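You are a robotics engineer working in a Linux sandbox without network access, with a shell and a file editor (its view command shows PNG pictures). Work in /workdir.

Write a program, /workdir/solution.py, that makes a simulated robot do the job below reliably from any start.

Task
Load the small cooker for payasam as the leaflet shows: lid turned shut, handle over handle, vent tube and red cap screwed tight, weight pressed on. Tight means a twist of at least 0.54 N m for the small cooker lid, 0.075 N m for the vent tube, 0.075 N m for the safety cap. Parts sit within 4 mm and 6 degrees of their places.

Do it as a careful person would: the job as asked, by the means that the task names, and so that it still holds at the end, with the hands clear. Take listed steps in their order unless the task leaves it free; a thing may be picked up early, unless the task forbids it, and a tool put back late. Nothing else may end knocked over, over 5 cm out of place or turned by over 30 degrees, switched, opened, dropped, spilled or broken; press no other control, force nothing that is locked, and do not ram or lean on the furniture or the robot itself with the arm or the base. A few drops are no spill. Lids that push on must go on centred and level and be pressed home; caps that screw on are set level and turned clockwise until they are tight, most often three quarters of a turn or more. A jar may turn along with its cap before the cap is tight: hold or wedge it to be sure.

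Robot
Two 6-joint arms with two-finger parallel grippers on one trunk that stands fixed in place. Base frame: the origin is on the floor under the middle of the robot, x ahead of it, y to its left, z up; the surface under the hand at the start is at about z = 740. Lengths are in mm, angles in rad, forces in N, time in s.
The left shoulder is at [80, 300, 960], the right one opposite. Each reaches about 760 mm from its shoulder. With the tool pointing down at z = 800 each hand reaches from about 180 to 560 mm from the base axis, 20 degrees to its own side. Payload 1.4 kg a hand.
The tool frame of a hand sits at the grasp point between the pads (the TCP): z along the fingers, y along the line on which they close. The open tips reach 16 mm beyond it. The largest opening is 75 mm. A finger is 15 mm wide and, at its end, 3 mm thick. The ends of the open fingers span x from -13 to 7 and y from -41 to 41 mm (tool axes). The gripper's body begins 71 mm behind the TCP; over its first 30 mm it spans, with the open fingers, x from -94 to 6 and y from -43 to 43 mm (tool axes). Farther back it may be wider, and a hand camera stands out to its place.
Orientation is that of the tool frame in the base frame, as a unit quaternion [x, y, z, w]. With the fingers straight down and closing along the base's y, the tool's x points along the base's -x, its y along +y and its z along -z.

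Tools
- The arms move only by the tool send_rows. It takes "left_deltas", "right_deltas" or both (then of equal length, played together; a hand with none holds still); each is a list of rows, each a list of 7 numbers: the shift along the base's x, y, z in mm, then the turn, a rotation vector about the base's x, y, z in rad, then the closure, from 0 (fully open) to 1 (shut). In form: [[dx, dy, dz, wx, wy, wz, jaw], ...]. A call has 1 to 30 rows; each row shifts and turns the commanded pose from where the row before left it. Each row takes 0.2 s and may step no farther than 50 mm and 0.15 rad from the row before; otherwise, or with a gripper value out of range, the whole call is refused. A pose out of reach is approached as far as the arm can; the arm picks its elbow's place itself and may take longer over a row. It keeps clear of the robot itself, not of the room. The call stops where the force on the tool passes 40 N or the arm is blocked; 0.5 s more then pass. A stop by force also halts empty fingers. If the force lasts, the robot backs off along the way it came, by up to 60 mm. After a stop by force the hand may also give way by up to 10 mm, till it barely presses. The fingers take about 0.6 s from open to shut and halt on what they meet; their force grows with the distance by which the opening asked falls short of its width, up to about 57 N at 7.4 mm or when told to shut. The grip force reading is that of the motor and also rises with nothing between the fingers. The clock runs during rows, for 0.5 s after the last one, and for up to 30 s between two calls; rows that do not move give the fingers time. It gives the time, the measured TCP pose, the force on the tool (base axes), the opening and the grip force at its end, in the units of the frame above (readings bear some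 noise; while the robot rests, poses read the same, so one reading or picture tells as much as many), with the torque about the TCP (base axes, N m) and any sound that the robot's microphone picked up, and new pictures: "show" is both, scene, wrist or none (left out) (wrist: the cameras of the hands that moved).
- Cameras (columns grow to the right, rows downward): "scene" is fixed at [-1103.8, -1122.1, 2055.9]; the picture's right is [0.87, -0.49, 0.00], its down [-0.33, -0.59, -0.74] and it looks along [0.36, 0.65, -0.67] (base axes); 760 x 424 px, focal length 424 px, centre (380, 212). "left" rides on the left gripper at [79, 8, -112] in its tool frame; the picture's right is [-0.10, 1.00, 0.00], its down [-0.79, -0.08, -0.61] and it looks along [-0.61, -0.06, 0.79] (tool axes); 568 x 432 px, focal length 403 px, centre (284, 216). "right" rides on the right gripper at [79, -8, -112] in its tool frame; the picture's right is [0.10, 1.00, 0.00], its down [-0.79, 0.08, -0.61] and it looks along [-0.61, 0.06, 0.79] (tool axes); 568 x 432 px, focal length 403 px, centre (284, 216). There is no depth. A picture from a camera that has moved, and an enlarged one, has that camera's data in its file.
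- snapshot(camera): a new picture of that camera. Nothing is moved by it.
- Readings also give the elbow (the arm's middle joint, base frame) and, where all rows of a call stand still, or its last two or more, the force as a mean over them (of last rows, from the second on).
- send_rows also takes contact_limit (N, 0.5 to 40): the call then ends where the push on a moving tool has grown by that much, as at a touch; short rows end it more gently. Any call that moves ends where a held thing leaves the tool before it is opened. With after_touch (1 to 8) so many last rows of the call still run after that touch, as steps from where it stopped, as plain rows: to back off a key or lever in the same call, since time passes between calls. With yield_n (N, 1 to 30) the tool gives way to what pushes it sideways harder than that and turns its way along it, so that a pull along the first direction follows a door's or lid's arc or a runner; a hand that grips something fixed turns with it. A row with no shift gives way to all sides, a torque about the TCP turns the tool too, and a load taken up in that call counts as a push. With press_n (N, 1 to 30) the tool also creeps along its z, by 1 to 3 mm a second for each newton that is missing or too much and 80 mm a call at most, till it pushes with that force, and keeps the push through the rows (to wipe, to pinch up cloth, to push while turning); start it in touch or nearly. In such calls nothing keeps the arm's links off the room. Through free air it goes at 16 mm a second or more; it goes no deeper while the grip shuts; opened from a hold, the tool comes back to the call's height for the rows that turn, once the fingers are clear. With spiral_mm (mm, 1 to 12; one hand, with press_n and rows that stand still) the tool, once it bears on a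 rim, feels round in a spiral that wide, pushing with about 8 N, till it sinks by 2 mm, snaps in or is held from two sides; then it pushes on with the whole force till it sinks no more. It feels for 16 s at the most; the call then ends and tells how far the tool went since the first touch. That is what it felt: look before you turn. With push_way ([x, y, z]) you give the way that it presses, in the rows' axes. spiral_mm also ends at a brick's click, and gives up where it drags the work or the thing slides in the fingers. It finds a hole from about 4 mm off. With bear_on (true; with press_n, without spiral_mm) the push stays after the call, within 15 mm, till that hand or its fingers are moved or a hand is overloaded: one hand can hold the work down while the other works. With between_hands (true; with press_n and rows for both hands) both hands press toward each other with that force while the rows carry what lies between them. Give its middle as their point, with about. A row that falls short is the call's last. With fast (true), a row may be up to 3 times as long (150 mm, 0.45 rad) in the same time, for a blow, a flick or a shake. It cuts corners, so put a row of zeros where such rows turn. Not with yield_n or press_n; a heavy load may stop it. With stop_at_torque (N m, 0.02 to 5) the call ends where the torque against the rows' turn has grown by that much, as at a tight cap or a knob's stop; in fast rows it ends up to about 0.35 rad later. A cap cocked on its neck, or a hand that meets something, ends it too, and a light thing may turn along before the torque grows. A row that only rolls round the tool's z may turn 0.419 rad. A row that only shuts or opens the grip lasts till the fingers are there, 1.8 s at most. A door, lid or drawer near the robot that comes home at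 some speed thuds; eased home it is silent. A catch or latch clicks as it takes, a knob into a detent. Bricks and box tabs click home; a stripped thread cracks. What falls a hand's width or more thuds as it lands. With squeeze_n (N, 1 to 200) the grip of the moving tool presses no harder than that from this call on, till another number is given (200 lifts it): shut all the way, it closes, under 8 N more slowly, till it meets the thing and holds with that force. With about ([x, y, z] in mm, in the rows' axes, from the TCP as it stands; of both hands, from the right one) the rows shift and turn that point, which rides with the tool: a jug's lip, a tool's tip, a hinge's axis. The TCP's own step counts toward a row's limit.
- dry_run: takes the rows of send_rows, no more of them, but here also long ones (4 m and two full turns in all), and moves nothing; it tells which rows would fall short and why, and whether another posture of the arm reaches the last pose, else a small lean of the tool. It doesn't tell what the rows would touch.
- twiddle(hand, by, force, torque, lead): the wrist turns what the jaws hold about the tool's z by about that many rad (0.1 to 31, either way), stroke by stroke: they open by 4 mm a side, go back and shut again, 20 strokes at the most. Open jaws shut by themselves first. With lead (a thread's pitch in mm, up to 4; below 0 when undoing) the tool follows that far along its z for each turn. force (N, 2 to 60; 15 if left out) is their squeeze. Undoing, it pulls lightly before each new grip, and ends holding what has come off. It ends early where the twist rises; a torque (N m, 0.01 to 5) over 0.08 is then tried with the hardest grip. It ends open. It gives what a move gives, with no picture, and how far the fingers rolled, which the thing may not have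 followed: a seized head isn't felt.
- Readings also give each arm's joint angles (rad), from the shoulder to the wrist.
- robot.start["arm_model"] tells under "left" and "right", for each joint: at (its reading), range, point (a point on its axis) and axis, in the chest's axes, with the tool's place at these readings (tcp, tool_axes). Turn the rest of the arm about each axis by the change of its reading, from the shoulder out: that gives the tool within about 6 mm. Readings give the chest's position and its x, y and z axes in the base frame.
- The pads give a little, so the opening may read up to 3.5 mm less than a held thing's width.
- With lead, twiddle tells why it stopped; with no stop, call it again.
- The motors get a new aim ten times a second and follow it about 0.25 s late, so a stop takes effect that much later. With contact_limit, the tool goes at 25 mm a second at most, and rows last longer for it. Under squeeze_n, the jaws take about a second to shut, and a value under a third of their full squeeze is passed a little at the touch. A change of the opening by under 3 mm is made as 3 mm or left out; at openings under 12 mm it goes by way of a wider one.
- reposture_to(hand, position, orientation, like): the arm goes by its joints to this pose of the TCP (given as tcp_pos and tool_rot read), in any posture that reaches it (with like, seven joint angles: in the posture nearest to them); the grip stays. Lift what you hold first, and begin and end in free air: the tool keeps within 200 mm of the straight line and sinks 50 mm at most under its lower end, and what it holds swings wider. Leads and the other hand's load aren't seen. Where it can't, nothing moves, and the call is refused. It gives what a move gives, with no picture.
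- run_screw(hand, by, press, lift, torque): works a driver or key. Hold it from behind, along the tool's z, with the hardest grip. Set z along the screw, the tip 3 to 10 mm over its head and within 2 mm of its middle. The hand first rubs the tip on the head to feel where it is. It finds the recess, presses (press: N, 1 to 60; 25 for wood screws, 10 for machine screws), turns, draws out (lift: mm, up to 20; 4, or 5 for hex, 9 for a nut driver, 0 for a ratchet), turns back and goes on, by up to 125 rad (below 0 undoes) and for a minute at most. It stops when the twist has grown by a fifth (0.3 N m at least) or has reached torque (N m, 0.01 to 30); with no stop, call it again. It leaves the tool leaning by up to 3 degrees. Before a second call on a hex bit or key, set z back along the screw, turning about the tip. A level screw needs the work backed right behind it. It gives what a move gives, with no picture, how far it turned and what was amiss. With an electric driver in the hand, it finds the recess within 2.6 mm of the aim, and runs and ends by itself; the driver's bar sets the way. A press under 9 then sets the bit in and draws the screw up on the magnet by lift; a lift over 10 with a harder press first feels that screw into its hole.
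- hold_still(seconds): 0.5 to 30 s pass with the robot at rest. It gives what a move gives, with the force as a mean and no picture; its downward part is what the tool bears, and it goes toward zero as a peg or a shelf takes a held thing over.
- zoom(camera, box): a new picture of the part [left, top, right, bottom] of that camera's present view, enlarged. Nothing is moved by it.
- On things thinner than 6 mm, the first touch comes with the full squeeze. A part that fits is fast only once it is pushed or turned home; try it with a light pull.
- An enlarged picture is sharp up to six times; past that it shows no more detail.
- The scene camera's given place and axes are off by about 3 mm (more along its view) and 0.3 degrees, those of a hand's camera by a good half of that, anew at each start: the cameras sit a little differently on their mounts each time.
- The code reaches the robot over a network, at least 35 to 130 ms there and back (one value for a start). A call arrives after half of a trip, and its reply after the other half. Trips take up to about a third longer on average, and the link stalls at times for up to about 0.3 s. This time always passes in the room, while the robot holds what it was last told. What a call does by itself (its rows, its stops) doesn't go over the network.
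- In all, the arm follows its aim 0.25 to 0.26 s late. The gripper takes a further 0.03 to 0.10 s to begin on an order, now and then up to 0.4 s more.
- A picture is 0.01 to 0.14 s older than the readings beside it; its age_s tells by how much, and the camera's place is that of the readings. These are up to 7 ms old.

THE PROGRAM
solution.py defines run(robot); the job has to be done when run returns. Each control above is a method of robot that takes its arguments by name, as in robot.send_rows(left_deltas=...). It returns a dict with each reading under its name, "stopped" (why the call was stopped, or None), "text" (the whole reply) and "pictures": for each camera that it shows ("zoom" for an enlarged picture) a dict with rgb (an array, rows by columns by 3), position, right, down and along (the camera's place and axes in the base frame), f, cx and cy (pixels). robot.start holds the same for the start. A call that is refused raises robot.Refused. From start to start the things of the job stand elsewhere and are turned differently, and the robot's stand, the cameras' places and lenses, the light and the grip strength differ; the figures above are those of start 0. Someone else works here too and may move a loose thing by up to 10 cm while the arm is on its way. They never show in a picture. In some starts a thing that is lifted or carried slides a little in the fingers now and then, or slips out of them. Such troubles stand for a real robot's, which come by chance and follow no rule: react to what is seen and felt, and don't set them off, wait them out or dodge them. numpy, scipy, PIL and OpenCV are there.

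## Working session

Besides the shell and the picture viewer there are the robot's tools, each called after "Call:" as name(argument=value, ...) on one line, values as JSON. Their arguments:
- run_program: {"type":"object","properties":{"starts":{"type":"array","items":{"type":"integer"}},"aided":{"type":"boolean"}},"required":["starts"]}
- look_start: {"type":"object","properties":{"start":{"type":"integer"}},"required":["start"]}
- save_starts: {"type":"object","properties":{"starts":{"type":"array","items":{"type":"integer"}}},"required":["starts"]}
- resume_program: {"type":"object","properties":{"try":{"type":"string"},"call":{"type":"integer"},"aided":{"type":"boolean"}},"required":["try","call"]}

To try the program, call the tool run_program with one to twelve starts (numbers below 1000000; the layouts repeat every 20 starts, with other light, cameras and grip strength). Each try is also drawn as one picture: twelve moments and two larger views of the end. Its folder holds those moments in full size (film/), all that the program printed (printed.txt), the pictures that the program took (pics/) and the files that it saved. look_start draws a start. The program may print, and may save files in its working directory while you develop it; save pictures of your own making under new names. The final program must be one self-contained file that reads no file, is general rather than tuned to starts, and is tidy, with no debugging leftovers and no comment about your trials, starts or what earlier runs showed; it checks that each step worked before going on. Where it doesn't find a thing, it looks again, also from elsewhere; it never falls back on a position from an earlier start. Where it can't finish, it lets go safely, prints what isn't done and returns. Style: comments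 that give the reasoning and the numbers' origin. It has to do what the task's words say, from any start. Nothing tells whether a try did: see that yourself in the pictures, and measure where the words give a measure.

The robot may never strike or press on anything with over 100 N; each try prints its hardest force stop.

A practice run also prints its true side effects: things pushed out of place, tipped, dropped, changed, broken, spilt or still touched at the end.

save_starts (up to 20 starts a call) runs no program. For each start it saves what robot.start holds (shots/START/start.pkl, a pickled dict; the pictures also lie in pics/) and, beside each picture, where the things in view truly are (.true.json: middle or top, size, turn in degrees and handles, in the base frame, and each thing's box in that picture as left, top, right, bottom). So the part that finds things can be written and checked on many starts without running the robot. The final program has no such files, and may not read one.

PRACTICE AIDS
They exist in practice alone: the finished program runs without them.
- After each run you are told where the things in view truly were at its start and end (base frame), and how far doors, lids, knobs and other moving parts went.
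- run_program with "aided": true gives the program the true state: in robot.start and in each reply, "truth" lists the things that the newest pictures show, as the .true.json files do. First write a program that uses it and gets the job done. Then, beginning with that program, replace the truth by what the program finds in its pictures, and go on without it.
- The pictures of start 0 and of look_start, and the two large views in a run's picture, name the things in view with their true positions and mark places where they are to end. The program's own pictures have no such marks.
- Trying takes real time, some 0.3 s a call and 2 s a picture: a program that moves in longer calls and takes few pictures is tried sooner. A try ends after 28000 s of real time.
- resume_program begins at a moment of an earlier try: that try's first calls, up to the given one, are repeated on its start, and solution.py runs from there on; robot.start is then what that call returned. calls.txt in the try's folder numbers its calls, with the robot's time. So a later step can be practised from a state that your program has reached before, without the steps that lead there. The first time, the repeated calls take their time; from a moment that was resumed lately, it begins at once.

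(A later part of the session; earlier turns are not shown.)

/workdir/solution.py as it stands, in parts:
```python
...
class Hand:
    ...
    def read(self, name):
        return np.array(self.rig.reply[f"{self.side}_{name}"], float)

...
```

View /workdir/pics/a.png

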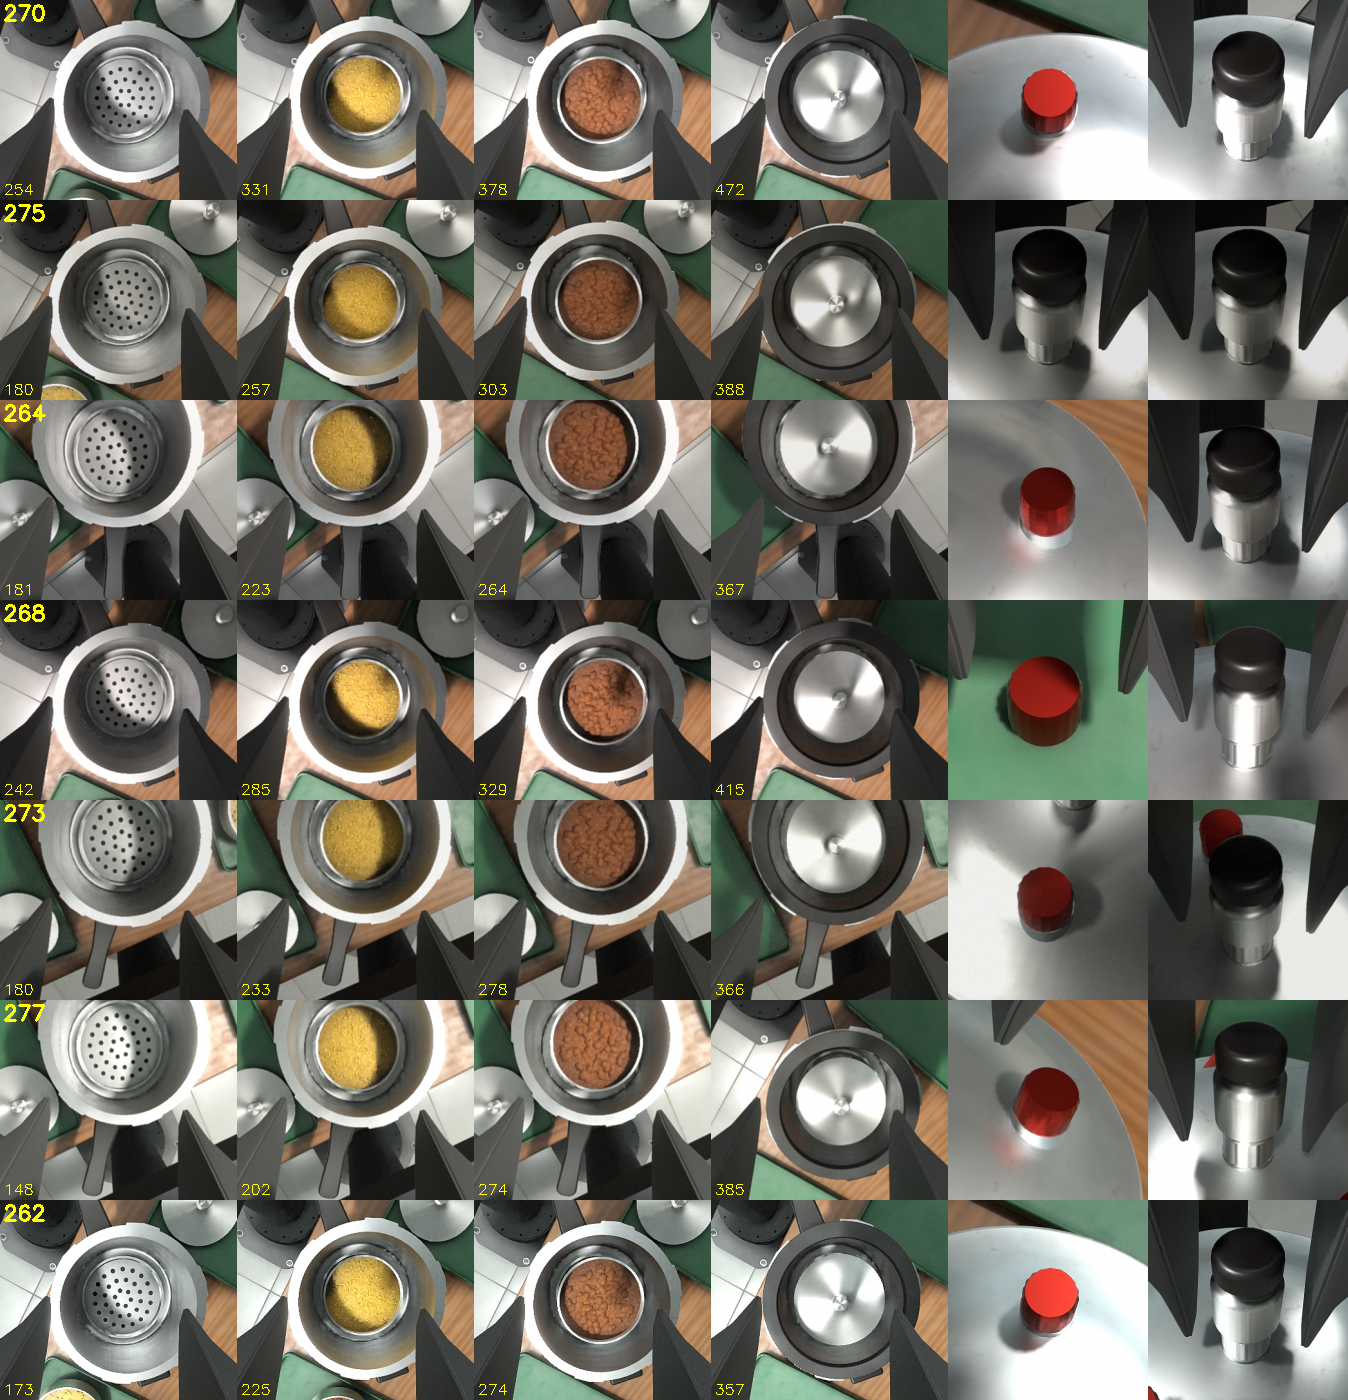

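Call:
run_program(starts=[279,260,261,263,265,266,267,269])

```text
start 279: the program ran to its end; ended at 1410 s after 690 calls; force stops 0; side effects: none; picture: runs/085_start279/film.png
truly, at the start (base frame, mm): small cooker middle [448.0, -32.0, 801.0], turned -180.0 degrees; cooker grid middle [503.0, 153.0, 753.0], turned 88.0 degrees; dal pan middle [357.0, -211.0, 762.0], turned 90.0 degrees; jaggery pan middle [507.0, -211.0, 762.0], turned 90.0 degrees; pan cover middle [343.0, 160.0, 757.0], turned 88.0 degrees; rubber gasket middle [431.0, -451.0, 749.0], turned 90.0 degrees; small cooker lid middle [431.0, 353.0, 769.0], turned -92.0 degrees; vent tube middle [609.0, -227.0, 750.0], turned 25.0 degrees; safety cap middle [447.0, -339.0, 751.0], turned 133.0 degrees; whistle weight middle [316.0, -354.0, 756.0], turned 169.0 degrees; green tray middle [431.0, -351.0, 746.0], turned -90.0 degrees; green tray middle [429.0, 296.0, 746.0], turned -92.0 degrees; yellow tray middle [440.0, -765.0, 757.0], turned -90.0 degrees
truly, at the end (base frame, mm): small cooker middle [311.0, -25.0, 801.0], turned 133.0 degrees; small cooker lid middle [308.0, -21.0, 877.0], turned 132.0 degrees; vent tube middle [340.0, -57.0, 909.0], turned -108.0 degrees; whistle weight middle [340.0, -57.0, 929.0], turned -163.0 degrees; green tray middle [431.0, -351.0, 746.0], turned -90.0 degrees; green tray middle [429.0, 296.0, 746.0], turned -92.0 degrees; yellow tray middle [440.0, -765.0, 757.0], turned -90.0 degrees
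Trouble: the lid is not where it was.
Done.

start 260: the program ran to its end; ended at 1297 s after 628 calls; force stops 0; side effects: none; picture: runs/085_start260/film.png
truly, at the start (base frame, mm): small cooker middle [395.0, -180.0, 801.0], turned -180.0 degrees; cooker grid middle [454.0, 11.0, 753.0], turned 84.0 degrees; dal pan middle [310.0, -365.0, 762.0], turned 90.0 degrees; jaggery pan middle [460.0, -365.0, 762.0], turned 90.0 degrees; pan cover middle [295.0, 29.0, 757.0], turned 84.0 degrees; rubber gasket middle [439.0, -609.0, 749.0], turned -110.0 degrees; small cooker lid middle [397.0, 216.0, 769.0], turned -96.0 degrees; vent tube middle [562.0, -339.0, 750.0], turned 65.0 degrees; safety cap middle [418.0, -455.0, 751.0], turned -110.0 degrees; whistle weight middle [222.0, -461.0, 752.0], turned 90.0 degrees; green tray middle [390.0, 159.0, 746.0], turned -96.0 degrees; green tray middle [385.0, -505.0, 746.0], turned -90.0 degrees
truly, at the end (base frame, mm): small cooker middle [340.0, -99.0, 801.0], turned 103.0 degrees; small cooker lid middle [339.0, -94.0, 877.0], turned 104.0 degrees; vent tube middle [350.0, -140.0, 909.0], turned -69.0 degrees; safety cap middle [362.0, -191.0, 901.0], turned -2.0 degrees; whistle weight middle [350.0, -140.0, 929.0], turned 177.0 degrees; green tray middle [385.0, -505.0, 746.0], turned -90.0 degrees; green tray middle [390.0, 159.0, 746.0], turned -96.0 degrees
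Trouble: the gasket is not where it was.
Done.

start 261: the program ran to its end; ended at 1559 s after 742 calls; force stops 0; side effects: none; picture: runs/085_start261/film.png
truly, at the start (base frame, mm): small cooker middle [495.0, -180.0, 801.0], turned 180.0 degrees; cooker grid middle [583.0, 10.0, 753.0], turned 86.0 degrees; dal pan middle [433.0, -368.0, 762.0], turned 92.0 degrees; jaggery pan middle [583.0, -363.0, 762.0], turned 92.0 degrees; pan cover middle [441.0, 6.0, 758.0], turned -5.0 degrees; rubber gasket middle [516.0, -605.0, 749.0], turned 92.0 degrees; small cooker lid middle [518.0, 212.0, 769.0], turned -94.0 degrees; vent tube middle [638.0, -458.0, 754.0], turned -116.0 degrees; safety cap middle [424.0, -448.0, 751.0], turned -3.0 degrees; whistle weight middle [402.0, -534.0, 756.0], turned 28.0 degrees; green tray middle [513.0, -505.0, 746.0], turned -88.0 degrees; green tray middle [513.0, 155.0, 746.0], turned -94.0 degrees
truly, at the end (base frame, mm): small cooker middle [365.0, -86.0, 801.0], turned 115.0 degrees; small cooker lid middle [362.0, -81.0, 877.0], turned 116.0 degrees; vent tube middle [383.0, -124.0, 909.0], turned -90.0 degrees; safety cap middle [406.0, -171.0, 901.0], turned 97.0 degrees; whistle weight middle [383.0, -124.0, 929.0], turned -116.0 degrees; green tray middle [513.0, -505.0, 746.0], turned -88.0 degrees; green tray middle [514.0, 155.0, 746.0], turned -94.0 degrees
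Done.

start 263: the program ran to its end; ended at 1284 s after 615 calls; force stops 0; side effects: none; picture: runs/085_start263/film.png
truly, at the start (base frame, mm): small cooker middle [445.0, -80.0, 801.0], turned -180.0 degrees; cooker grid middle [535.0, 119.0, 753.0], turned 87.0 degrees; dal pan middle [358.0, -262.0, 762.0], turned 90.0 degrees; jaggery pan middle [508.0, -261.0, 762.0], turned 90.0 degrees; pan cover middle [376.0, 129.0, 757.0], turned 87.0 degrees; rubber gasket middle [435.0, -501.0, 749.0], turned 90.0 degrees; small cooker lid middle [467.0, 321.0, 769.0], turned -93.0 degrees; vent tube middle [561.0, -349.0, 754.0], turned 112.0 degrees; safety cap middle [485.0, -382.0, 751.0], turned 134.0 degrees; whistle weight middle [389.0, -383.0, 756.0], turned -176.0 degrees; green tray middle [434.0, -401.0, 746.0], turned -90.0 degrees; green tray middle [464.0, 264.0, 746.0], turned -93.0 degrees
truly, at the end (base frame, mm): small cooker middle [316.0, -40.0, 801.0], turned 129.0 degrees; small cooker lid middle [313.0, -36.0, 877.0], turned 129.0 degrees; vent tube middle [343.0, -74.0, 909.0], turned -168.0 degrees; safety cap middle [376.0, -114.0, 901.0], turned -90.0 degrees; whistle weight middle [343.0, -74.0, 929.0], turned 179.0 degrees; green tray middle [434.0, -401.0, 746.0], turned -90.0 degrees; green tray middle [464.0, 264.0, 746.0], turned -93.0 degrees
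Trouble: the jaggery pan is not where it was.
Done.

start 265: the program ran to its end; ended at 1343 s after 638 calls; force stops 0; side effects: none; picture: runs/085_start265/film.png
truly, at the start (base frame, mm): small cooker middle [475.0, -120.0, 801.0], turned 0.0 degrees; cooker grid middle [510.0, 59.0, 753.0], turned 88.0 degrees; dal pan middle [364.0, -331.0, 762.0], turned -1.0 degrees; jaggery pan middle [502.0, -315.0, 762.0], turned 91.0 degrees; pan cover middle [350.0, 66.0, 757.0], turned 88.0 degrees; rubber gasket middle [429.0, -556.0, 749.0], turned 91.0 degrees; small cooker lid middle [446.0, 304.0, 769.0], turned 145.0 degrees; vent tube middle [616.0, -420.0, 750.0], turned -162.0 degrees; safety cap middle [319.0, -492.0, 751.0], turned -170.0 degrees; whistle weight middle [467.0, -426.0, 756.0], turned -108.0 degrees; green tray middle [428.0, -456.0, 746.0], turned -89.0 degrees; green tray middle [436.0, 203.0, 746.0], turned -92.0 degrees
truly, at the end (base frame, mm): small cooker middle [310.0, -52.0, 801.0], turned 128.0 degrees; small cooker lid middle [307.0, -49.0, 877.0], turned 128.0 degrees; vent tube middle [337.0, -86.0, 909.0], turned 20.0 degrees; safety cap middle [369.0, -127.0, 901.0], turned -30.0 degrees; whistle weight middle [337.0, -86.0, 929.0], turned -55.0 degrees; green tray middle [428.0, -456.0, 746.0], turned -89.0 degrees; green tray middle [436.0, 203.0, 746.0], turned -92.0 degrees
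Trouble: the jaggery pan is not where it was.
Done.

start 266: the program ran to its end; ended at 1361 s after 659 calls; force stops 0; side effects: none; picture: runs/085_start266/film.png
truly, at the start (base frame, mm): small cooker middle [420.0, -178.0, 801.0], turned 178.0 degrees; cooker grid middle [522.0, 6.0, 753.0], turned 91.0 degrees; dal pan middle [360.0, -365.0, 762.0], turned 90.0 degrees; jaggery pan middle [510.0, -365.0, 762.0], turned 90.0 degrees; pan cover middle [362.0, 3.0, 757.0], turned 91.0 degrees; rubber gasket middle [435.0, -605.0, 749.0], turned 90.0 degrees; small cooker lid middle [437.0, 201.0, 769.0], turned -89.0 degrees; vent tube middle [567.0, -447.0, 754.0], turned 124.0 degrees; safety cap middle [383.0, -451.0, 751.0], turned -130.0 degrees; whistle weight middle [271.0, -458.0, 752.0], turned 80.0 degrees; green tray middle [439.0, 144.0, 746.0], turned -89.0 degrees; green tray middle [435.0, -505.0, 746.0], turned -90.0 degrees
truly, at the end (base frame, mm): small cooker middle [320.0, -117.0, 801.0], turned 122.0 degrees; small cooker lid middle [318.0, -113.0, 877.0], turned 122.0 degrees; vent tube middle [343.0, -154.0, 909.0], turned -87.0 degrees; whistle weight middle [343.0, -154.0, 929.0], turned -31.0 degrees; green tray middle [435.0, -505.0, 746.0], turned -90.0 degrees; green tray middle [439.0, 144.0, 746.0], turned -89.0 degrees
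Done.

start 267: the program ran to its end; ended at 1557 s after 714 calls; force stops 0; side effects: none; picture: runs/085_start267/film.png
truly, at the start (base frame, mm): small cooker middle [497.0, -124.0, 801.0], turned -174.0 degrees; cooker grid middle [574.0, 73.0, 753.0], turned 85.0 degrees; dal pan middle [410.0, -315.0, 762.0], turned 90.0 degrees; jaggery pan middle [560.0, -315.0, 762.0], turned 90.0 degrees; pan cover middle [414.0, 87.0, 757.0], turned 85.0 degrees; rubber gasket middle [544.0, -556.0, 749.0], turned -3.0 degrees; small cooker lid middle [511.0, 276.0, 769.0], turned -95.0 degrees; vent tube middle [607.0, -403.0, 754.0], turned -72.0 degrees; safety cap middle [515.0, -439.0, 751.0], turned 170.0 degrees; whistle weight middle [392.0, -513.0, 756.0], turned -59.0 degrees; green tray middle [485.0, -455.0, 746.0], turned -90.0 degrees; green tray middle [506.0, 220.0, 746.0], turned -95.0 degrees
truly, at the end (base frame, mm): small cooker middle [359.0, -30.0, 801.0], turned 114.0 degrees; small cooker lid middle [358.0, -25.0, 877.0], turned 113.0 degrees; vent tube middle [377.0, -70.0, 909.0], turned 7.0 degrees; safety cap middle [397.0, -117.0, 901.0], turned -124.0 degrees; whistle weight middle [377.0, -70.0, 929.0], turned -141.0 degrees; green tray middle [485.0, -455.0, 746.0], turned -90.0 degrees; green tray middle [506.0, 220.0, 746.0], turned -95.0 degrees
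Trouble: the cooker is not where it was.
Done.

start 269: the program ran to its end; ended at 1673 s after 793 calls; force stops 0; side effects: none; picture: runs/085_start269/film.png
truly, at the start (base frame, mm): small cooker middle [429.0, -182.0, 801.0], turned -178.0 degrees; cooker grid middle [522.0, 12.0, 753.0], turned 86.0 degrees; dal pan middle [360.0, -365.0, 762.0], turned 90.0 degrees; jaggery pan middle [510.0, -365.0, 762.0], turned 90.0 degrees; pan cover middle [362.0, 24.0, 757.0], turned 86.0 degrees; rubber gasket middle [435.0, -605.0, 749.0], turned 90.0 degrees; small cooker lid middle [456.0, 215.0, 769.0], turned -94.0 degrees; vent tube middle [647.0, -436.0, 750.0], turned 164.0 degrees; safety cap middle [272.0, -440.0, 747.0], turned 39.0 degrees; whistle weight middle [392.0, -481.0, 756.0], turned -43.0 degrees; green tray middle [452.0, 158.0, 746.0], turned -94.0 degrees; green tray middle [435.0, -505.0, 746.0], turned -90.0 degrees
truly, at the end (base frame, mm): small cooker middle [336.0, -95.0, 801.0], turned 111.0 degrees; small cooker lid middle [335.0, -90.0, 877.0], turned 110.0 degrees; vent tube middle [351.0, -135.0, 909.0], turned 3.0 degrees; safety cap middle [369.0, -184.0, 901.0], turned 159.0 degrees; whistle weight middle [351.0, -135.0, 929.0], turned 71.0 degrees; green tray middle [435.0, -505.0, 746.0], turned -90.0 degrees; green tray middle [452.0, 158.0, 746.0], turned -94.0 degrees
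Trouble: the right hand was stopped on its way (stopped in row 14 (right hand): the held thing left the tool; the commanded pose is now the measured one).
Trouble: the weight slipped out of the fingers.
Done.
```

```bash
cd /workdir; cmp solution.py final_v5.py && cat src/*.py | cmp - solution.py && echo same; ls -d runs/08[5-9]*; python3 tools/stages.py 085_start279 085_start260 085_start261 085_start263 085_start265 085_start266 085_start267 085_start269 | tail -8
```

```text
same
runs/085_start260
runs/085_start261
runs/085_start263
runs/085_start265
runs/085_start266
runs/085_start267
runs/085_start269
runs/085_start279
085_start279 ---yybb-----rrrrrrrr
085_start260 ----yybb-----rrrrrrr
085_start261 -----yybyyybb-----rrrrrr
085_start263 ---yyybb----rrrrrrr
085_start265 ---yyyybb----rrrrrrr
085_start266 ---yyybb----rrrrrrr
085_start267 -----yyybb----rr
085_start269 ----yybb----rrrrrrr-rr
```

View /workdir/pics/a.png

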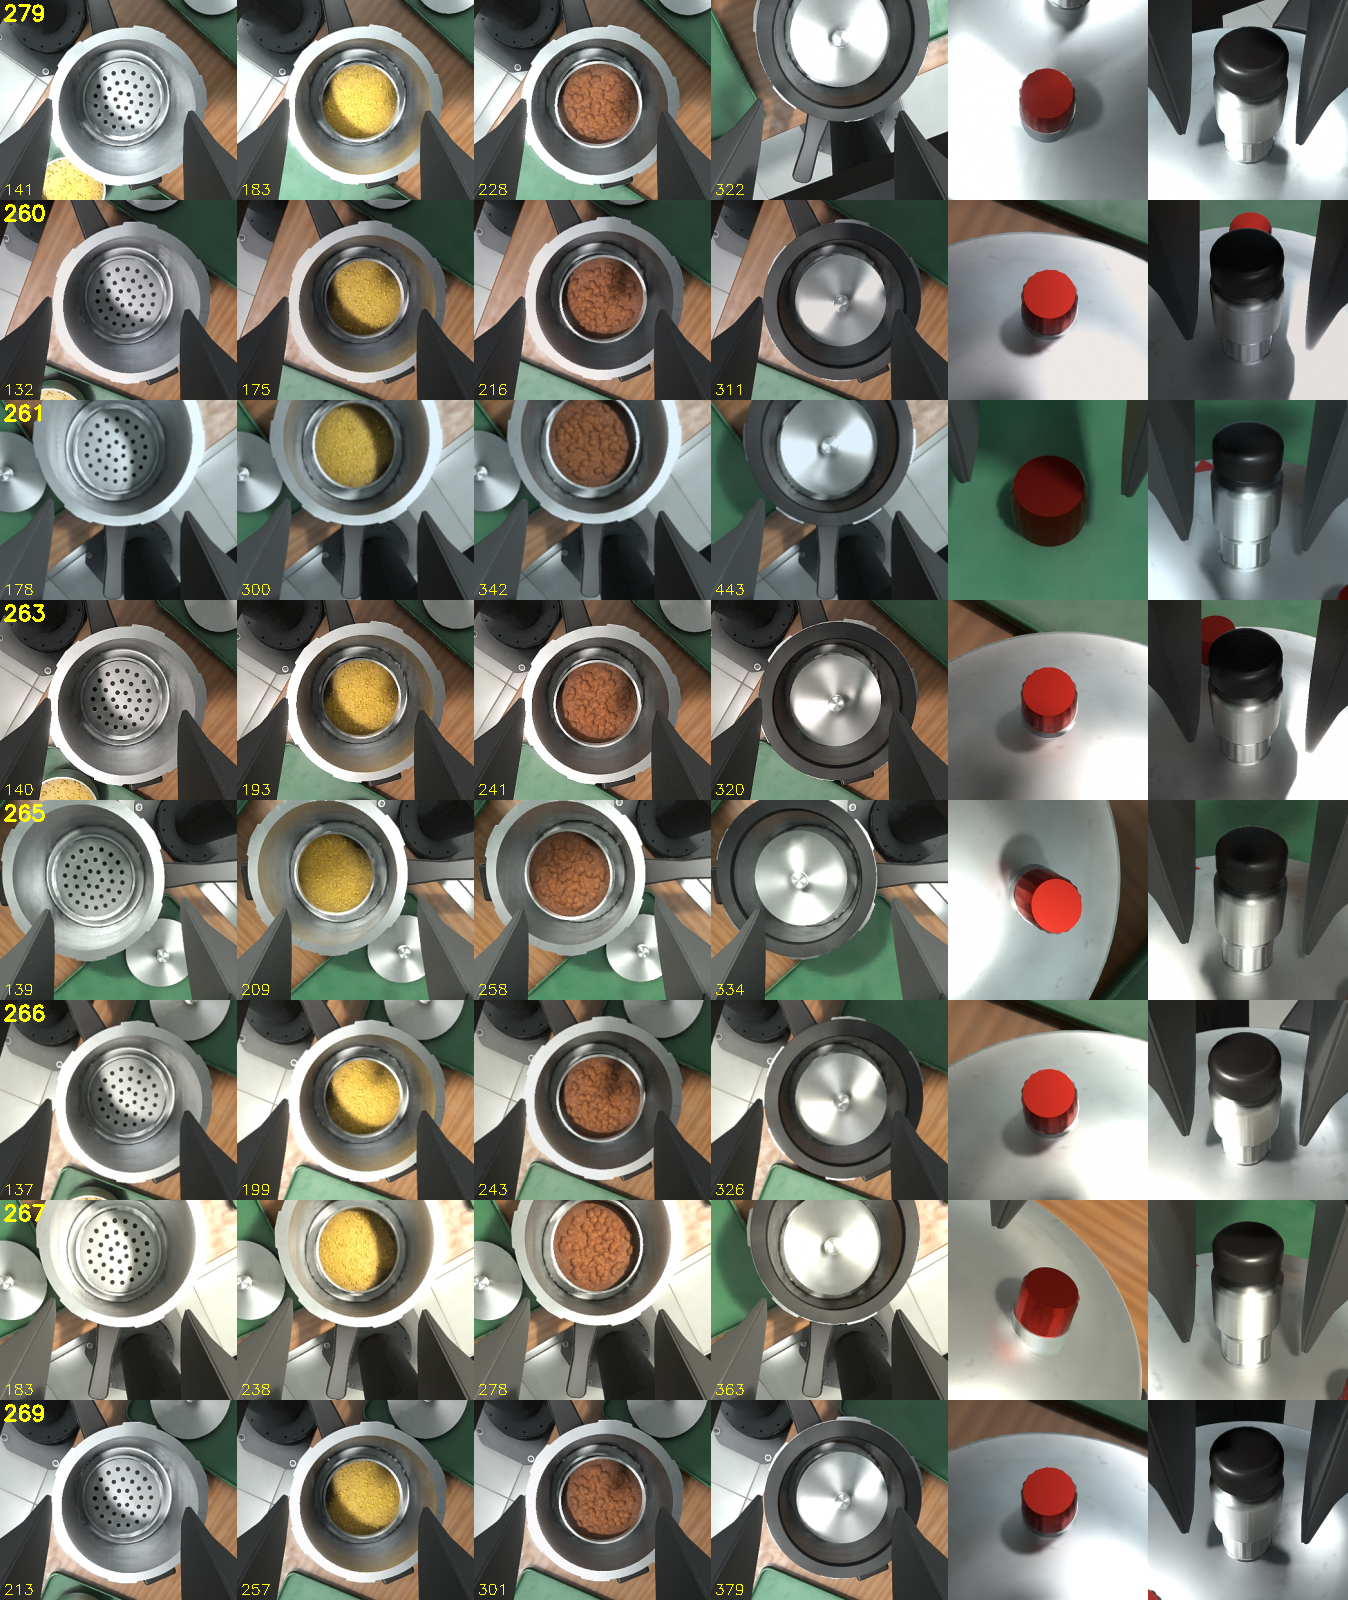

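```bash
cd /workdir && cmp solution.py final_v5.py && cat src/*.py | cmp - solution.py && wc -l solution.py && python3 -c "import ast;ast.parse(open('solution.py').read());print('ok')"; ls; cat last.sh; ls -d */ | head -30
```

```text
2646 solution.py
ok
__pycache__
exp
final_v1.py
final_v2.py
final_v3.py
final_v4.py
final_v5.py
last.sh
mk.sh
pics
runs
shots
solution.py
src
start0
tab.py
tools
#!/bin/bash
# last.sh RUN [from] [count] [width]
cd /workdir; grep '^#' runs/$1/log.txt | sed 's/  */ /g; s/\[ /[/g; s/ \]/]/g; s/^# //' | awk -v a=${2:-0} '$1+0>=a || $1!~/^[0-9]/' | head -${3:-80} | cut -c1-${4:-150}
__pycache__/
exp/
pics/
runs/
shots/
src/
start0/
tools/
```

Call:
run_program(starts=[271,272,274,276,278,290,293,295])

```text
start 271: the program ran to its end; ended at 3022 s after 1181 calls; force stops 0; side effects: none; picture: runs/086_start271/film.png
truly, at the start (base frame, mm): small cooker middle [486.0, -133.0, 801.0], turned 180.0 degrees; cooker grid middle [586.0, 73.0, 753.0], turned 95.0 degrees; dal pan middle [416.0, -314.0, 762.0], turned -66.0 degrees; jaggery pan middle [556.0, -321.0, 762.0], turned 89.0 degrees; pan cover middle [426.0, 58.0, 757.0], turned 95.0 degrees; rubber gasket middle [478.0, -560.0, 749.0], turned 89.0 degrees; small cooker lid middle [487.0, 261.0, 769.0], turned -85.0 degrees; vent tube middle [689.0, -374.0, 750.0], turned -145.0 degrees; safety cap middle [480.0, -425.0, 751.0], turned 89.0 degrees; whistle weight middle [359.0, -506.0, 756.0], turned 13.0 degrees; green tray middle [479.0, -460.0, 746.0], turned -91.0 degrees; green tray middle [493.0, 205.0, 746.0], turned -85.0 degrees
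truly, at the end (base frame, mm): small cooker middle [343.0, -85.0, 801.0], turned 141.0 degrees; dal pan middle [416.0, -314.0, 762.0], turned -66.0 degrees; jaggery pan middle [556.0, -321.0, 762.0], turned 89.0 degrees; pan cover middle [426.0, 58.0, 757.0], turned 95.0 degrees; rubber gasket middle [478.0, -560.0, 749.0], turned 89.0 degrees; small cooker lid middle [487.0, 261.0, 769.0], turned -85.0 degrees; vent tube middle [689.0, -374.0, 750.0], turned -145.0 degrees; safety cap middle [480.0, -425.0, 751.0], turned 89.0 degrees; whistle weight middle [359.0, -506.0, 756.0], turned 13.0 degrees; yellow tray middle [490.0, -865.0, 757.0], turned -90.0 degrees; green tray middle [493.0, 205.0, 746.0], turned -85.0 degrees; green tray middle [479.0, -460.0, 746.0], turned -91.0 degrees
Trouble: the left hand was stopped on its way (stopped in row 10 (left hand): the held thing left the tool; the commanded pose is now the measured one).
Trouble: the grid is nowhere to be seen.
Trouble: the grid is nowhere to be seen.
Trouble: the grid is nowhere to be seen.
Trouble: the grid is nowhere to be seen.
Trouble: the grid is nowhere to be seen.
Trouble: the grid is nowhere to be seen.
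Trouble: no hand can take the part where it lies.
Not done: put the grid in place; put the dal pan in place; put the jaggery pan in place; put the pan cover in place; put the gasket in place; turn the lid shut; screw on the vent tube; screw on the red cap; press on the weight; take the hands clear.

start 272: the program ran to its end; ended at 1814 s after 825 calls; force stops 0; side effects: none; picture: runs/086_start272/film.png
truly, at the start (base frame, mm): small cooker middle [352.0, 23.0, 801.0], turned -176.0 degrees; cooker grid middle [438.0, 237.0, 753.0], turned 93.0 degrees; dal pan middle [294.0, -165.0, 762.0], turned 89.0 degrees; jaggery pan middle [444.0, -168.0, 762.0], turned 89.0 degrees; pan cover middle [279.0, 230.0, 757.0], turned 93.0 degrees; rubber gasket middle [364.0, -407.0, 749.0], turned 89.0 degrees; small cooker lid middle [350.0, 430.0, 769.0], turned -87.0 degrees; vent tube middle [468.0, -286.0, 754.0], turned 21.0 degrees; safety cap middle [354.0, -249.0, 751.0], turned 121.0 degrees; whistle weight middle [240.0, -284.0, 756.0], turned -26.0 degrees; green tray middle [366.0, -307.0, 746.0], turned -91.0 degrees; green tray middle [352.0, 373.0, 746.0], turned -87.0 degrees; cooker leaflet middle [658.0, -69.0, 873.0], turned -93.0 degrees
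truly, at the end (base frame, mm): small cooker middle [335.0, 39.0, 801.0], turned 115.0 degrees; small cooker lid middle [333.0, 44.0, 877.0], turned 114.0 degrees; vent tube middle [353.0, 0.0, 909.0], turned 164.0 degrees; safety cap middle [374.0, -48.0, 901.0], turned -104.0 degrees; whistle weight middle [353.0, 0.0, 929.0], turned -160.0 degrees; green tray middle [352.0, 373.0, 746.0], turned -87.0 degrees; green tray middle [366.0, -307.0, 746.0], turned -91.0 degrees; yellow tray middle [340.0, -715.0, 757.0], turned -90.0 degrees
Trouble: the dal pan is not where it was.
Trouble: the cooker is not where it was.
Done.

start 274: the program ran to its end; ended at 1955 s after 935 calls; force stops 0; side effects: none; picture: runs/086_start274/film.png
truly, at the start (base frame, mm): small cooker middle [539.0, 12.0, 801.0], turned -180.0 degrees; cooker grid middle [622.0, 205.0, 753.0], turned 92.0 degrees; dal pan middle [460.0, -165.0, 762.0], turned 90.0 degrees; jaggery pan middle [610.0, -165.0, 762.0], turned 90.0 degrees; pan cover middle [462.0, 198.0, 757.0], turned 92.0 degrees; rubber gasket middle [535.0, -405.0, 749.0], turned 90.0 degrees; small cooker lid middle [533.0, 399.0, 769.0], turned -88.0 degrees; safety cap middle [414.0, -367.0, 751.0], turned 132.0 degrees; whistle weight middle [419.0, -289.0, 756.0], turned -3.0 degrees; green tray middle [536.0, 342.0, 746.0], turned -88.0 degrees; green tray middle [535.0, -305.0, 746.0], turned -90.0 degrees
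truly, at the end (base frame, mm): small cooker middle [382.0, 28.0, 801.0], turned 145.0 degrees; small cooker lid middle [378.0, 32.0, 877.0], turned 144.0 degrees; vent tube middle [417.0, 4.0, 909.0], turned 145.0 degrees; safety cap middle [459.0, -27.0, 901.0], turned -145.0 degrees; whistle weight middle [417.0, 4.0, 929.0], turned 26.0 degrees; green tray middle [536.0, 342.0, 746.0], turned -88.0 degrees; green tray middle [535.0, -305.0, 746.0], turned -90.0 degrees
Trouble: the cooker is not where it was.
Trouble: the vent tube slipped out of the fingers.
Trouble: the vent tube slipped out of the fingers.
Trouble: the right hand was stopped on its way (stopped in row 6 (right hand): the held thing left the tool; the commanded pose is now the measured one).
Done.

start 276: the program ran to its end; ended at 1844 s after 846 calls; force stops 0; side effects: none; picture: runs/086_start276/film.png
truly, at the start (base frame, mm): small cooker middle [395.0, -132.0, 801.0], turned -178.0 degrees; cooker grid middle [514.0, 56.0, 753.0], turned 85.0 degrees; dal pan middle [320.0, -323.0, 762.0], turned 91.0 degrees; jaggery pan middle [470.0, -319.0, 762.0], turned 91.0 degrees; pan cover middle [305.0, 55.0, 757.0], turned 90.0 degrees; rubber gasket middle [438.0, -525.0, 749.0], turned 9.0 degrees; small cooker lid middle [390.0, 275.0, 769.0], turned 0.0 degrees; vent tube middle [471.0, -399.0, 754.0], turned 103.0 degrees; safety cap middle [221.0, -267.0, 747.0], turned -180.0 degrees; whistle weight middle [281.0, -557.0, 756.0], turned -52.0 degrees; green tray middle [385.0, 195.0, 746.0], turned -90.0 degrees; green tray middle [398.0, -461.0, 746.0], turned -89.0 degrees
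truly, at the end (base frame, mm): small cooker middle [308.0, -82.0, 801.0], turned 138.0 degrees; small cooker lid middle [304.0, -79.0, 877.0], turned 138.0 degrees; vent tube middle [340.0, -111.0, 909.0], turned -163.0 degrees; safety cap middle [379.0, -145.0, 901.0], turned -153.0 degrees; whistle weight middle [340.0, -111.0, 929.0], turned 25.0 degrees; green tray middle [398.0, -461.0, 746.0], turned -89.0 degrees; green tray middle [385.0, 195.0, 746.0], turned -90.0 degrees
Trouble: the left hand was stopped on its way (stopped in row 14 (left hand): the held thing left the tool; the commanded pose is now the measured one).
Trouble: the fingers did not close on the grid as they should.
Trouble: the right hand was stopped on its way (stopped in row 10 (right hand): the held thing left the tool; the commanded pose is now the measured one).
Trouble: the weight slipped out of the fingers.
Done.

start 278: the program ran to its end; ended at 2162 s after 933 calls; force stops 0; side effects: none; picture: runs/086_start278/film.png
truly, at the start (base frame, mm): small cooker middle [425.0, -170.0, 801.0], turned -174.0 degrees; cooker grid middle [497.0, 18.0, 753.0], turned 93.0 degrees; dal pan middle [360.0, -365.0, 762.0], turned 90.0 degrees; jaggery pan middle [510.0, -365.0, 762.0], turned 90.0 degrees; pan cover middle [327.0, 28.0, 757.0], turned 90.0 degrees; rubber gasket middle [435.0, -605.0, 749.0], turned 90.0 degrees; small cooker lid middle [392.0, 254.0, 769.0], turned 157.0 degrees; vent tube middle [624.0, -463.0, 750.0], turned 147.0 degrees; safety cap middle [355.0, -465.0, 751.0], turned -134.0 degrees; whistle weight middle [303.0, -470.0, 756.0], turned -105.0 degrees; green tray middle [406.0, 169.0, 746.0], turned -90.0 degrees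; green tray middle [435.0, -505.0, 746.0], turned -90.0 degrees
truly, at the end (base frame, mm): small cooker middle [319.0, -96.0, 801.0], turned 117.0 degrees; small cooker lid middle [317.0, -91.0, 877.0], turned 116.0 degrees; vent tube middle [338.0, -134.0, 909.0], turned -14.0 degrees; safety cap middle [361.0, -181.0, 901.0], turned -19.0 degrees; whistle weight middle [338.0, -134.0, 929.0], turned -24.0 degrees; green tray middle [436.0, -505.0, 746.0], turned -90.0 degrees; green tray middle [406.0, 168.0, 746.0], turned -90.0 degrees
Trouble: the lid does not hang in the fingers as it should.
Trouble: the lid does not hang in the fingers as it should.
Trouble: the lid does not hang in the fingers as it should.
Trouble: the lid does not hang in the fingers as it should.
Trouble: the lid does not hang in the fingers as it should.
Done.

start 290: the program ran to its end; ended at 1694 s after 772 calls; force stops 0; side effects: none; picture: runs/086_start290/film.png
truly, at the start (base frame, mm): small cooker middle [403.0, -184.0, 801.0], turned 179.0 degrees; cooker grid middle [533.0, 13.0, 753.0], turned 89.0 degrees; dal pan middle [360.0, -365.0, 762.0], turned 90.0 degrees; jaggery pan middle [510.0, -365.0, 762.0], turned 90.0 degrees; pan cover middle [373.0, 17.0, 757.0], turned 89.0 degrees; rubber gasket middle [435.0, -605.0, 749.0], turned 90.0 degrees; small cooker lid middle [458.0, 212.0, 769.0], turned -91.0 degrees; vent tube middle [607.0, -310.0, 750.0], turned -49.0 degrees; whistle weight middle [361.0, -454.0, 756.0], turned 5.0 degrees; green tray middle [456.0, 155.0, 746.0], turned -91.0 degrees; green tray middle [435.0, -505.0, 746.0], turned -90.0 degrees
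truly, at the end (base frame, mm): small cooker middle [306.0, -119.0, 801.0], turned 141.0 degrees; small cooker lid middle [302.0, -116.0, 877.0], turned 141.0 degrees; vent tube middle [339.0, -147.0, 909.0], turned 33.0 degrees; whistle weight middle [339.0, -147.0, 929.0], turned -54.0 degrees; green tray middle [435.0, -505.0, 746.0], turned -90.0 degrees; green tray middle [457.0, 155.0, 746.0], turned -91.0 degrees
Trouble: the cooker is not where it was.
Trouble: the cooker is not where it was.
Trouble: the cooker is not where it was.
Done.

start 293: the program ran to its end; ended at 2542 s after 1017 calls; force stops 0; side effects: none; picture: runs/086_start293/film.png
truly, at the start (base frame, mm): small cooker middle [411.0, -81.0, 801.0], turned 177.0 degrees; cooker grid middle [461.0, 107.0, 753.0], turned 85.0 degrees; dal pan middle [310.0, -265.0, 762.0], turned 90.0 degrees; jaggery pan middle [460.0, -265.0, 762.0], turned 90.0 degrees; pan cover middle [302.0, 120.0, 757.0], turned 85.0 degrees; rubber gasket middle [400.0, -507.0, 749.0], turned 96.0 degrees; small cooker lid middle [398.0, 310.0, 769.0], turned -95.0 degrees; vent tube middle [508.0, -378.0, 754.0], turned 140.0 degrees; safety cap middle [304.0, -385.0, 751.0], turned 111.0 degrees; whistle weight middle [214.0, -351.0, 752.0], turned 118.0 degrees; green tray middle [393.0, 253.0, 746.0], turned -95.0 degrees; green tray middle [385.0, -405.0, 746.0], turned -90.0 degrees
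truly, at the end (base frame, mm): small cooker middle [305.0, -46.0, 801.0], turned 141.0 degrees; cooker grid middle [417.0, 50.0, 760.0], turned -139.0 degrees; dal pan middle [310.0, -265.0, 762.0], turned 90.0 degrees; jaggery pan middle [460.0, -265.0, 762.0], turned 90.0 degrees; pan cover middle [302.0, 120.0, 757.0], turned 85.0 degrees; rubber gasket middle [400.0, -507.0, 749.0], turned 96.0 degrees; small cooker lid middle [398.0, 310.0, 769.0], turned -95.0 degrees; vent tube middle [508.0, -378.0, 754.0], turned 140.0 degrees; safety cap middle [304.0, -385.0, 751.0], turned 111.0 degrees; whistle weight middle [214.0, -351.0, 752.0], turned 118.0 degrees; green tray middle [385.0, -405.0, 746.0], turned -90.0 degrees; green tray middle [393.0, 254.0, 746.0], turned -95.0 degrees
Trouble: the right hand was stopped on its way (stopped in row 8 (right hand): the held thing left the tool; the commanded pose is now the measured one).
Trouble: the right hand was stopped on its way (stopped in row 14 (right hand): the held thing left the tool; the commanded pose is now the measured one).
Trouble: the grid is nowhere to be seen.
Trouble: the grid is nowhere to be seen.
Trouble: the grid is nowhere to be seen.
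Trouble: the grid is nowhere to be seen.
Trouble: the grid is nowhere to be seen.
Trouble: the grid is nowhere to be seen.
Not done: put the grid in place; put the dal pan in place; put the jaggery pan in place; put the pan cover in place; put the gasket in place; turn the lid shut; screw on the vent tube; screw on the red cap; press on the weight; take the hands clear.

start 295: the program ran to its end; ended at 1559 s after 715 calls; force stops 0; side effects: none; picture: runs/086_start295/film.png
truly, at the start (base frame, mm): small cooker middle [461.0, -82.0, 801.0], turned -179.0 degrees; cooker grid middle [541.0, 96.0, 753.0], turned 90.0 degrees; dal pan middle [360.0, -277.0, 762.0], turned 93.0 degrees; jaggery pan middle [509.0, -269.0, 762.0], turned 93.0 degrees; pan cover middle [381.0, 95.0, 757.0], turned 90.0 degrees; rubber gasket middle [492.0, -505.0, 749.0], turned -158.0 degrees; small cooker lid middle [459.0, 293.0, 769.0], turned -90.0 degrees; vent tube middle [596.0, -363.0, 754.0], turned 23.0 degrees; safety cap middle [399.0, -367.0, 751.0], turned -136.0 degrees; whistle weight middle [329.0, -443.0, 756.0], turned -15.0 degrees; green tray middle [441.0, -413.0, 746.0], turned -87.0 degrees; green tray middle [460.0, 236.0, 746.0], turned -90.0 degrees
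truly, at the end (base frame, mm): small cooker middle [311.0, -36.0, 801.0], turned 132.0 degrees; small cooker lid middle [308.0, -32.0, 877.0], turned 131.0 degrees; vent tube middle [340.0, -68.0, 909.0], turned 54.0 degrees; whistle weight middle [340.0, -68.0, 929.0], turned 27.0 degrees; green tray middle [441.0, -413.0, 746.0], turned -87.0 degrees; green tray middle [460.0, 236.0, 746.0], turned -90.0 degrees
Done.
```

```bash
cd /workdir && ls runs/086_start271 runs/086_start271/film; ls runs/086_start271/pics | wc -l; grep -n "held thing" runs/086_start271/calls.txt | head; head -c 600 runs/086_start271/calls.txt; echo; grep -n "held thing" runs/086_start293/calls.txt | head; ls src; wc -l src/*; cat tools/atcalls.py; cat tools/sheet.py
```

```text
runs/086_start271:
calls.txt
film
film.png
pics
printed.txt
solution.py

runs/086_start271/film:
00_0s.png
01_58s.png
02_143s.png
03_289s.png
04_455s.png
05_718s.png
06_988s.png
07_1222s.png
08_1504s.png
09_2054s.png
10_2533s.png
11_3022s.png
964
1 3.2 s send_rows
2 4.1 s send_rows
3 6.0 s send_rows
4 6.8 s send_rows
5 12.7 s send_rows
6 13.6 s send_rows
7 16.5 s send_rows
8 17.4 s send_rows
9 20.2 s send_rows
10 21.1 s send_rows
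11 27.8 s send_rows
12 29.4 s send_rows
13 30.2 s send_rows
14 32.7 s send_rows
15 33.6 s send_rows
16 37.0 s send_rows
17 37.9 s send_rows
18 43.0 s send_rows
19 43.8 s send_rows
20 46.8 s send_rows
21 47.6 s send_rows
22 49.5 s send_rows
23 50.3 s send_rows
24 53.6 s send_rows
25 54.5 s send_rows
26 57.7 s send_rows
27 58.6 s send_rows
28 64.2 s send_rows
29 65.1 s send_rows
30 67.8 s send_rows
31 68.7 s sen
10_geom.py
20_arm.py
30_vision.py
40_calib.py
45_space.py
50_parts.py
55_finding.py
60_table.py
70_handling.py
80_steps.py
90_run.py
   143 src/10_geom.py
   215 src/20_arm.py
   251 src/30_vision.py
   106 src/40_calib.py
   195 src/45_space.py
   154 src/50_parts.py
   240 src/55_finding.py
   263 src/60_table.py
   378 src/70_handling.py
   661 src/80_steps.py
    40 src/90_run.py
  2646 total
# atcalls.py RUN width call... -> pics/a.png
import sys,glob,os,cv2,numpy as np
run,w=sys.argv[1],int(sys.argv[2]); L=[l.split() for l in open(f'/workdir/runs/{run}/calls.txt')]
zc=[int(l[0]) for l in L if l[3]=='zoom']; num=lambda f:int(os.path.basename(f).split('_')[0])
zp=sorted(glob.glob(f'/workdir/runs/{run}/pics/*zoom.png'),key=num); ims=[]
for c in map(int,sys.argv[3:]):
    f=zp[zc.index(c)]; im=cv2.resize(cv2.imread(f),(w,int(w*.76)),interpolation=cv2.INTER_AREA); cv2.putText(im,f'{c}:{num(f)}',(3,16),0,0.5,(0,255,255),2); ims.append(im)
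cols=1400//w
while len(ims)%cols: ims.append(ims[0]*0)
cv2.imwrite('/workdir/pics/a.png',np.vstack([np.hstack(ims[k:k+cols]) for k in range(0,len(ims),cols)]))
# sheet.py RUN from to [cols] [width] [all] -> pics/a.png : an unaided try's own pictures with numbers in a range
import sys,glob,os,cv2,numpy as np
run,a,b=sys.argv[1],int(sys.argv[2]),int(sys.argv[3]); cols=int(sys.argv[4]) if len(sys.argv)>4 else 6; w=int(sys.argv[5]) if len(sys.argv)>5 else 236
num=lambda f:int(os.path.basename(f).split('_')[0])
fs=[f for f in sorted(glob.glob(f'/workdir/runs/{run}/pics/*.png'),key=num) if a<=num(f)<=b and (len(sys.argv)>6 or 'zoom' not in f)]
print(len(fs),[num(f) for f in fs][:60]); ims=[]
for f in fs[:48]:
    im=cv2.imread(f); im=cv2.resize(im if 'zoom' in f else im[:340],(w,int(w*0.6)),interpolation=cv2.INTER_AREA); cv2.putText(im,os.path.basename(f)[:-4].replace('_left','L').replace('_right','R').replace('_zoom','z'),(3,16),0,0.5,(0,255,255),2); ims.append(im)
while len(ims)%cols: ims.append(ims[0]*0)
cv2.imwrite('/workdir/pics/a.png',np.vstack([np.hstack(ims[k:k+cols]) for k in range(0,len(ims),cols)]))
```

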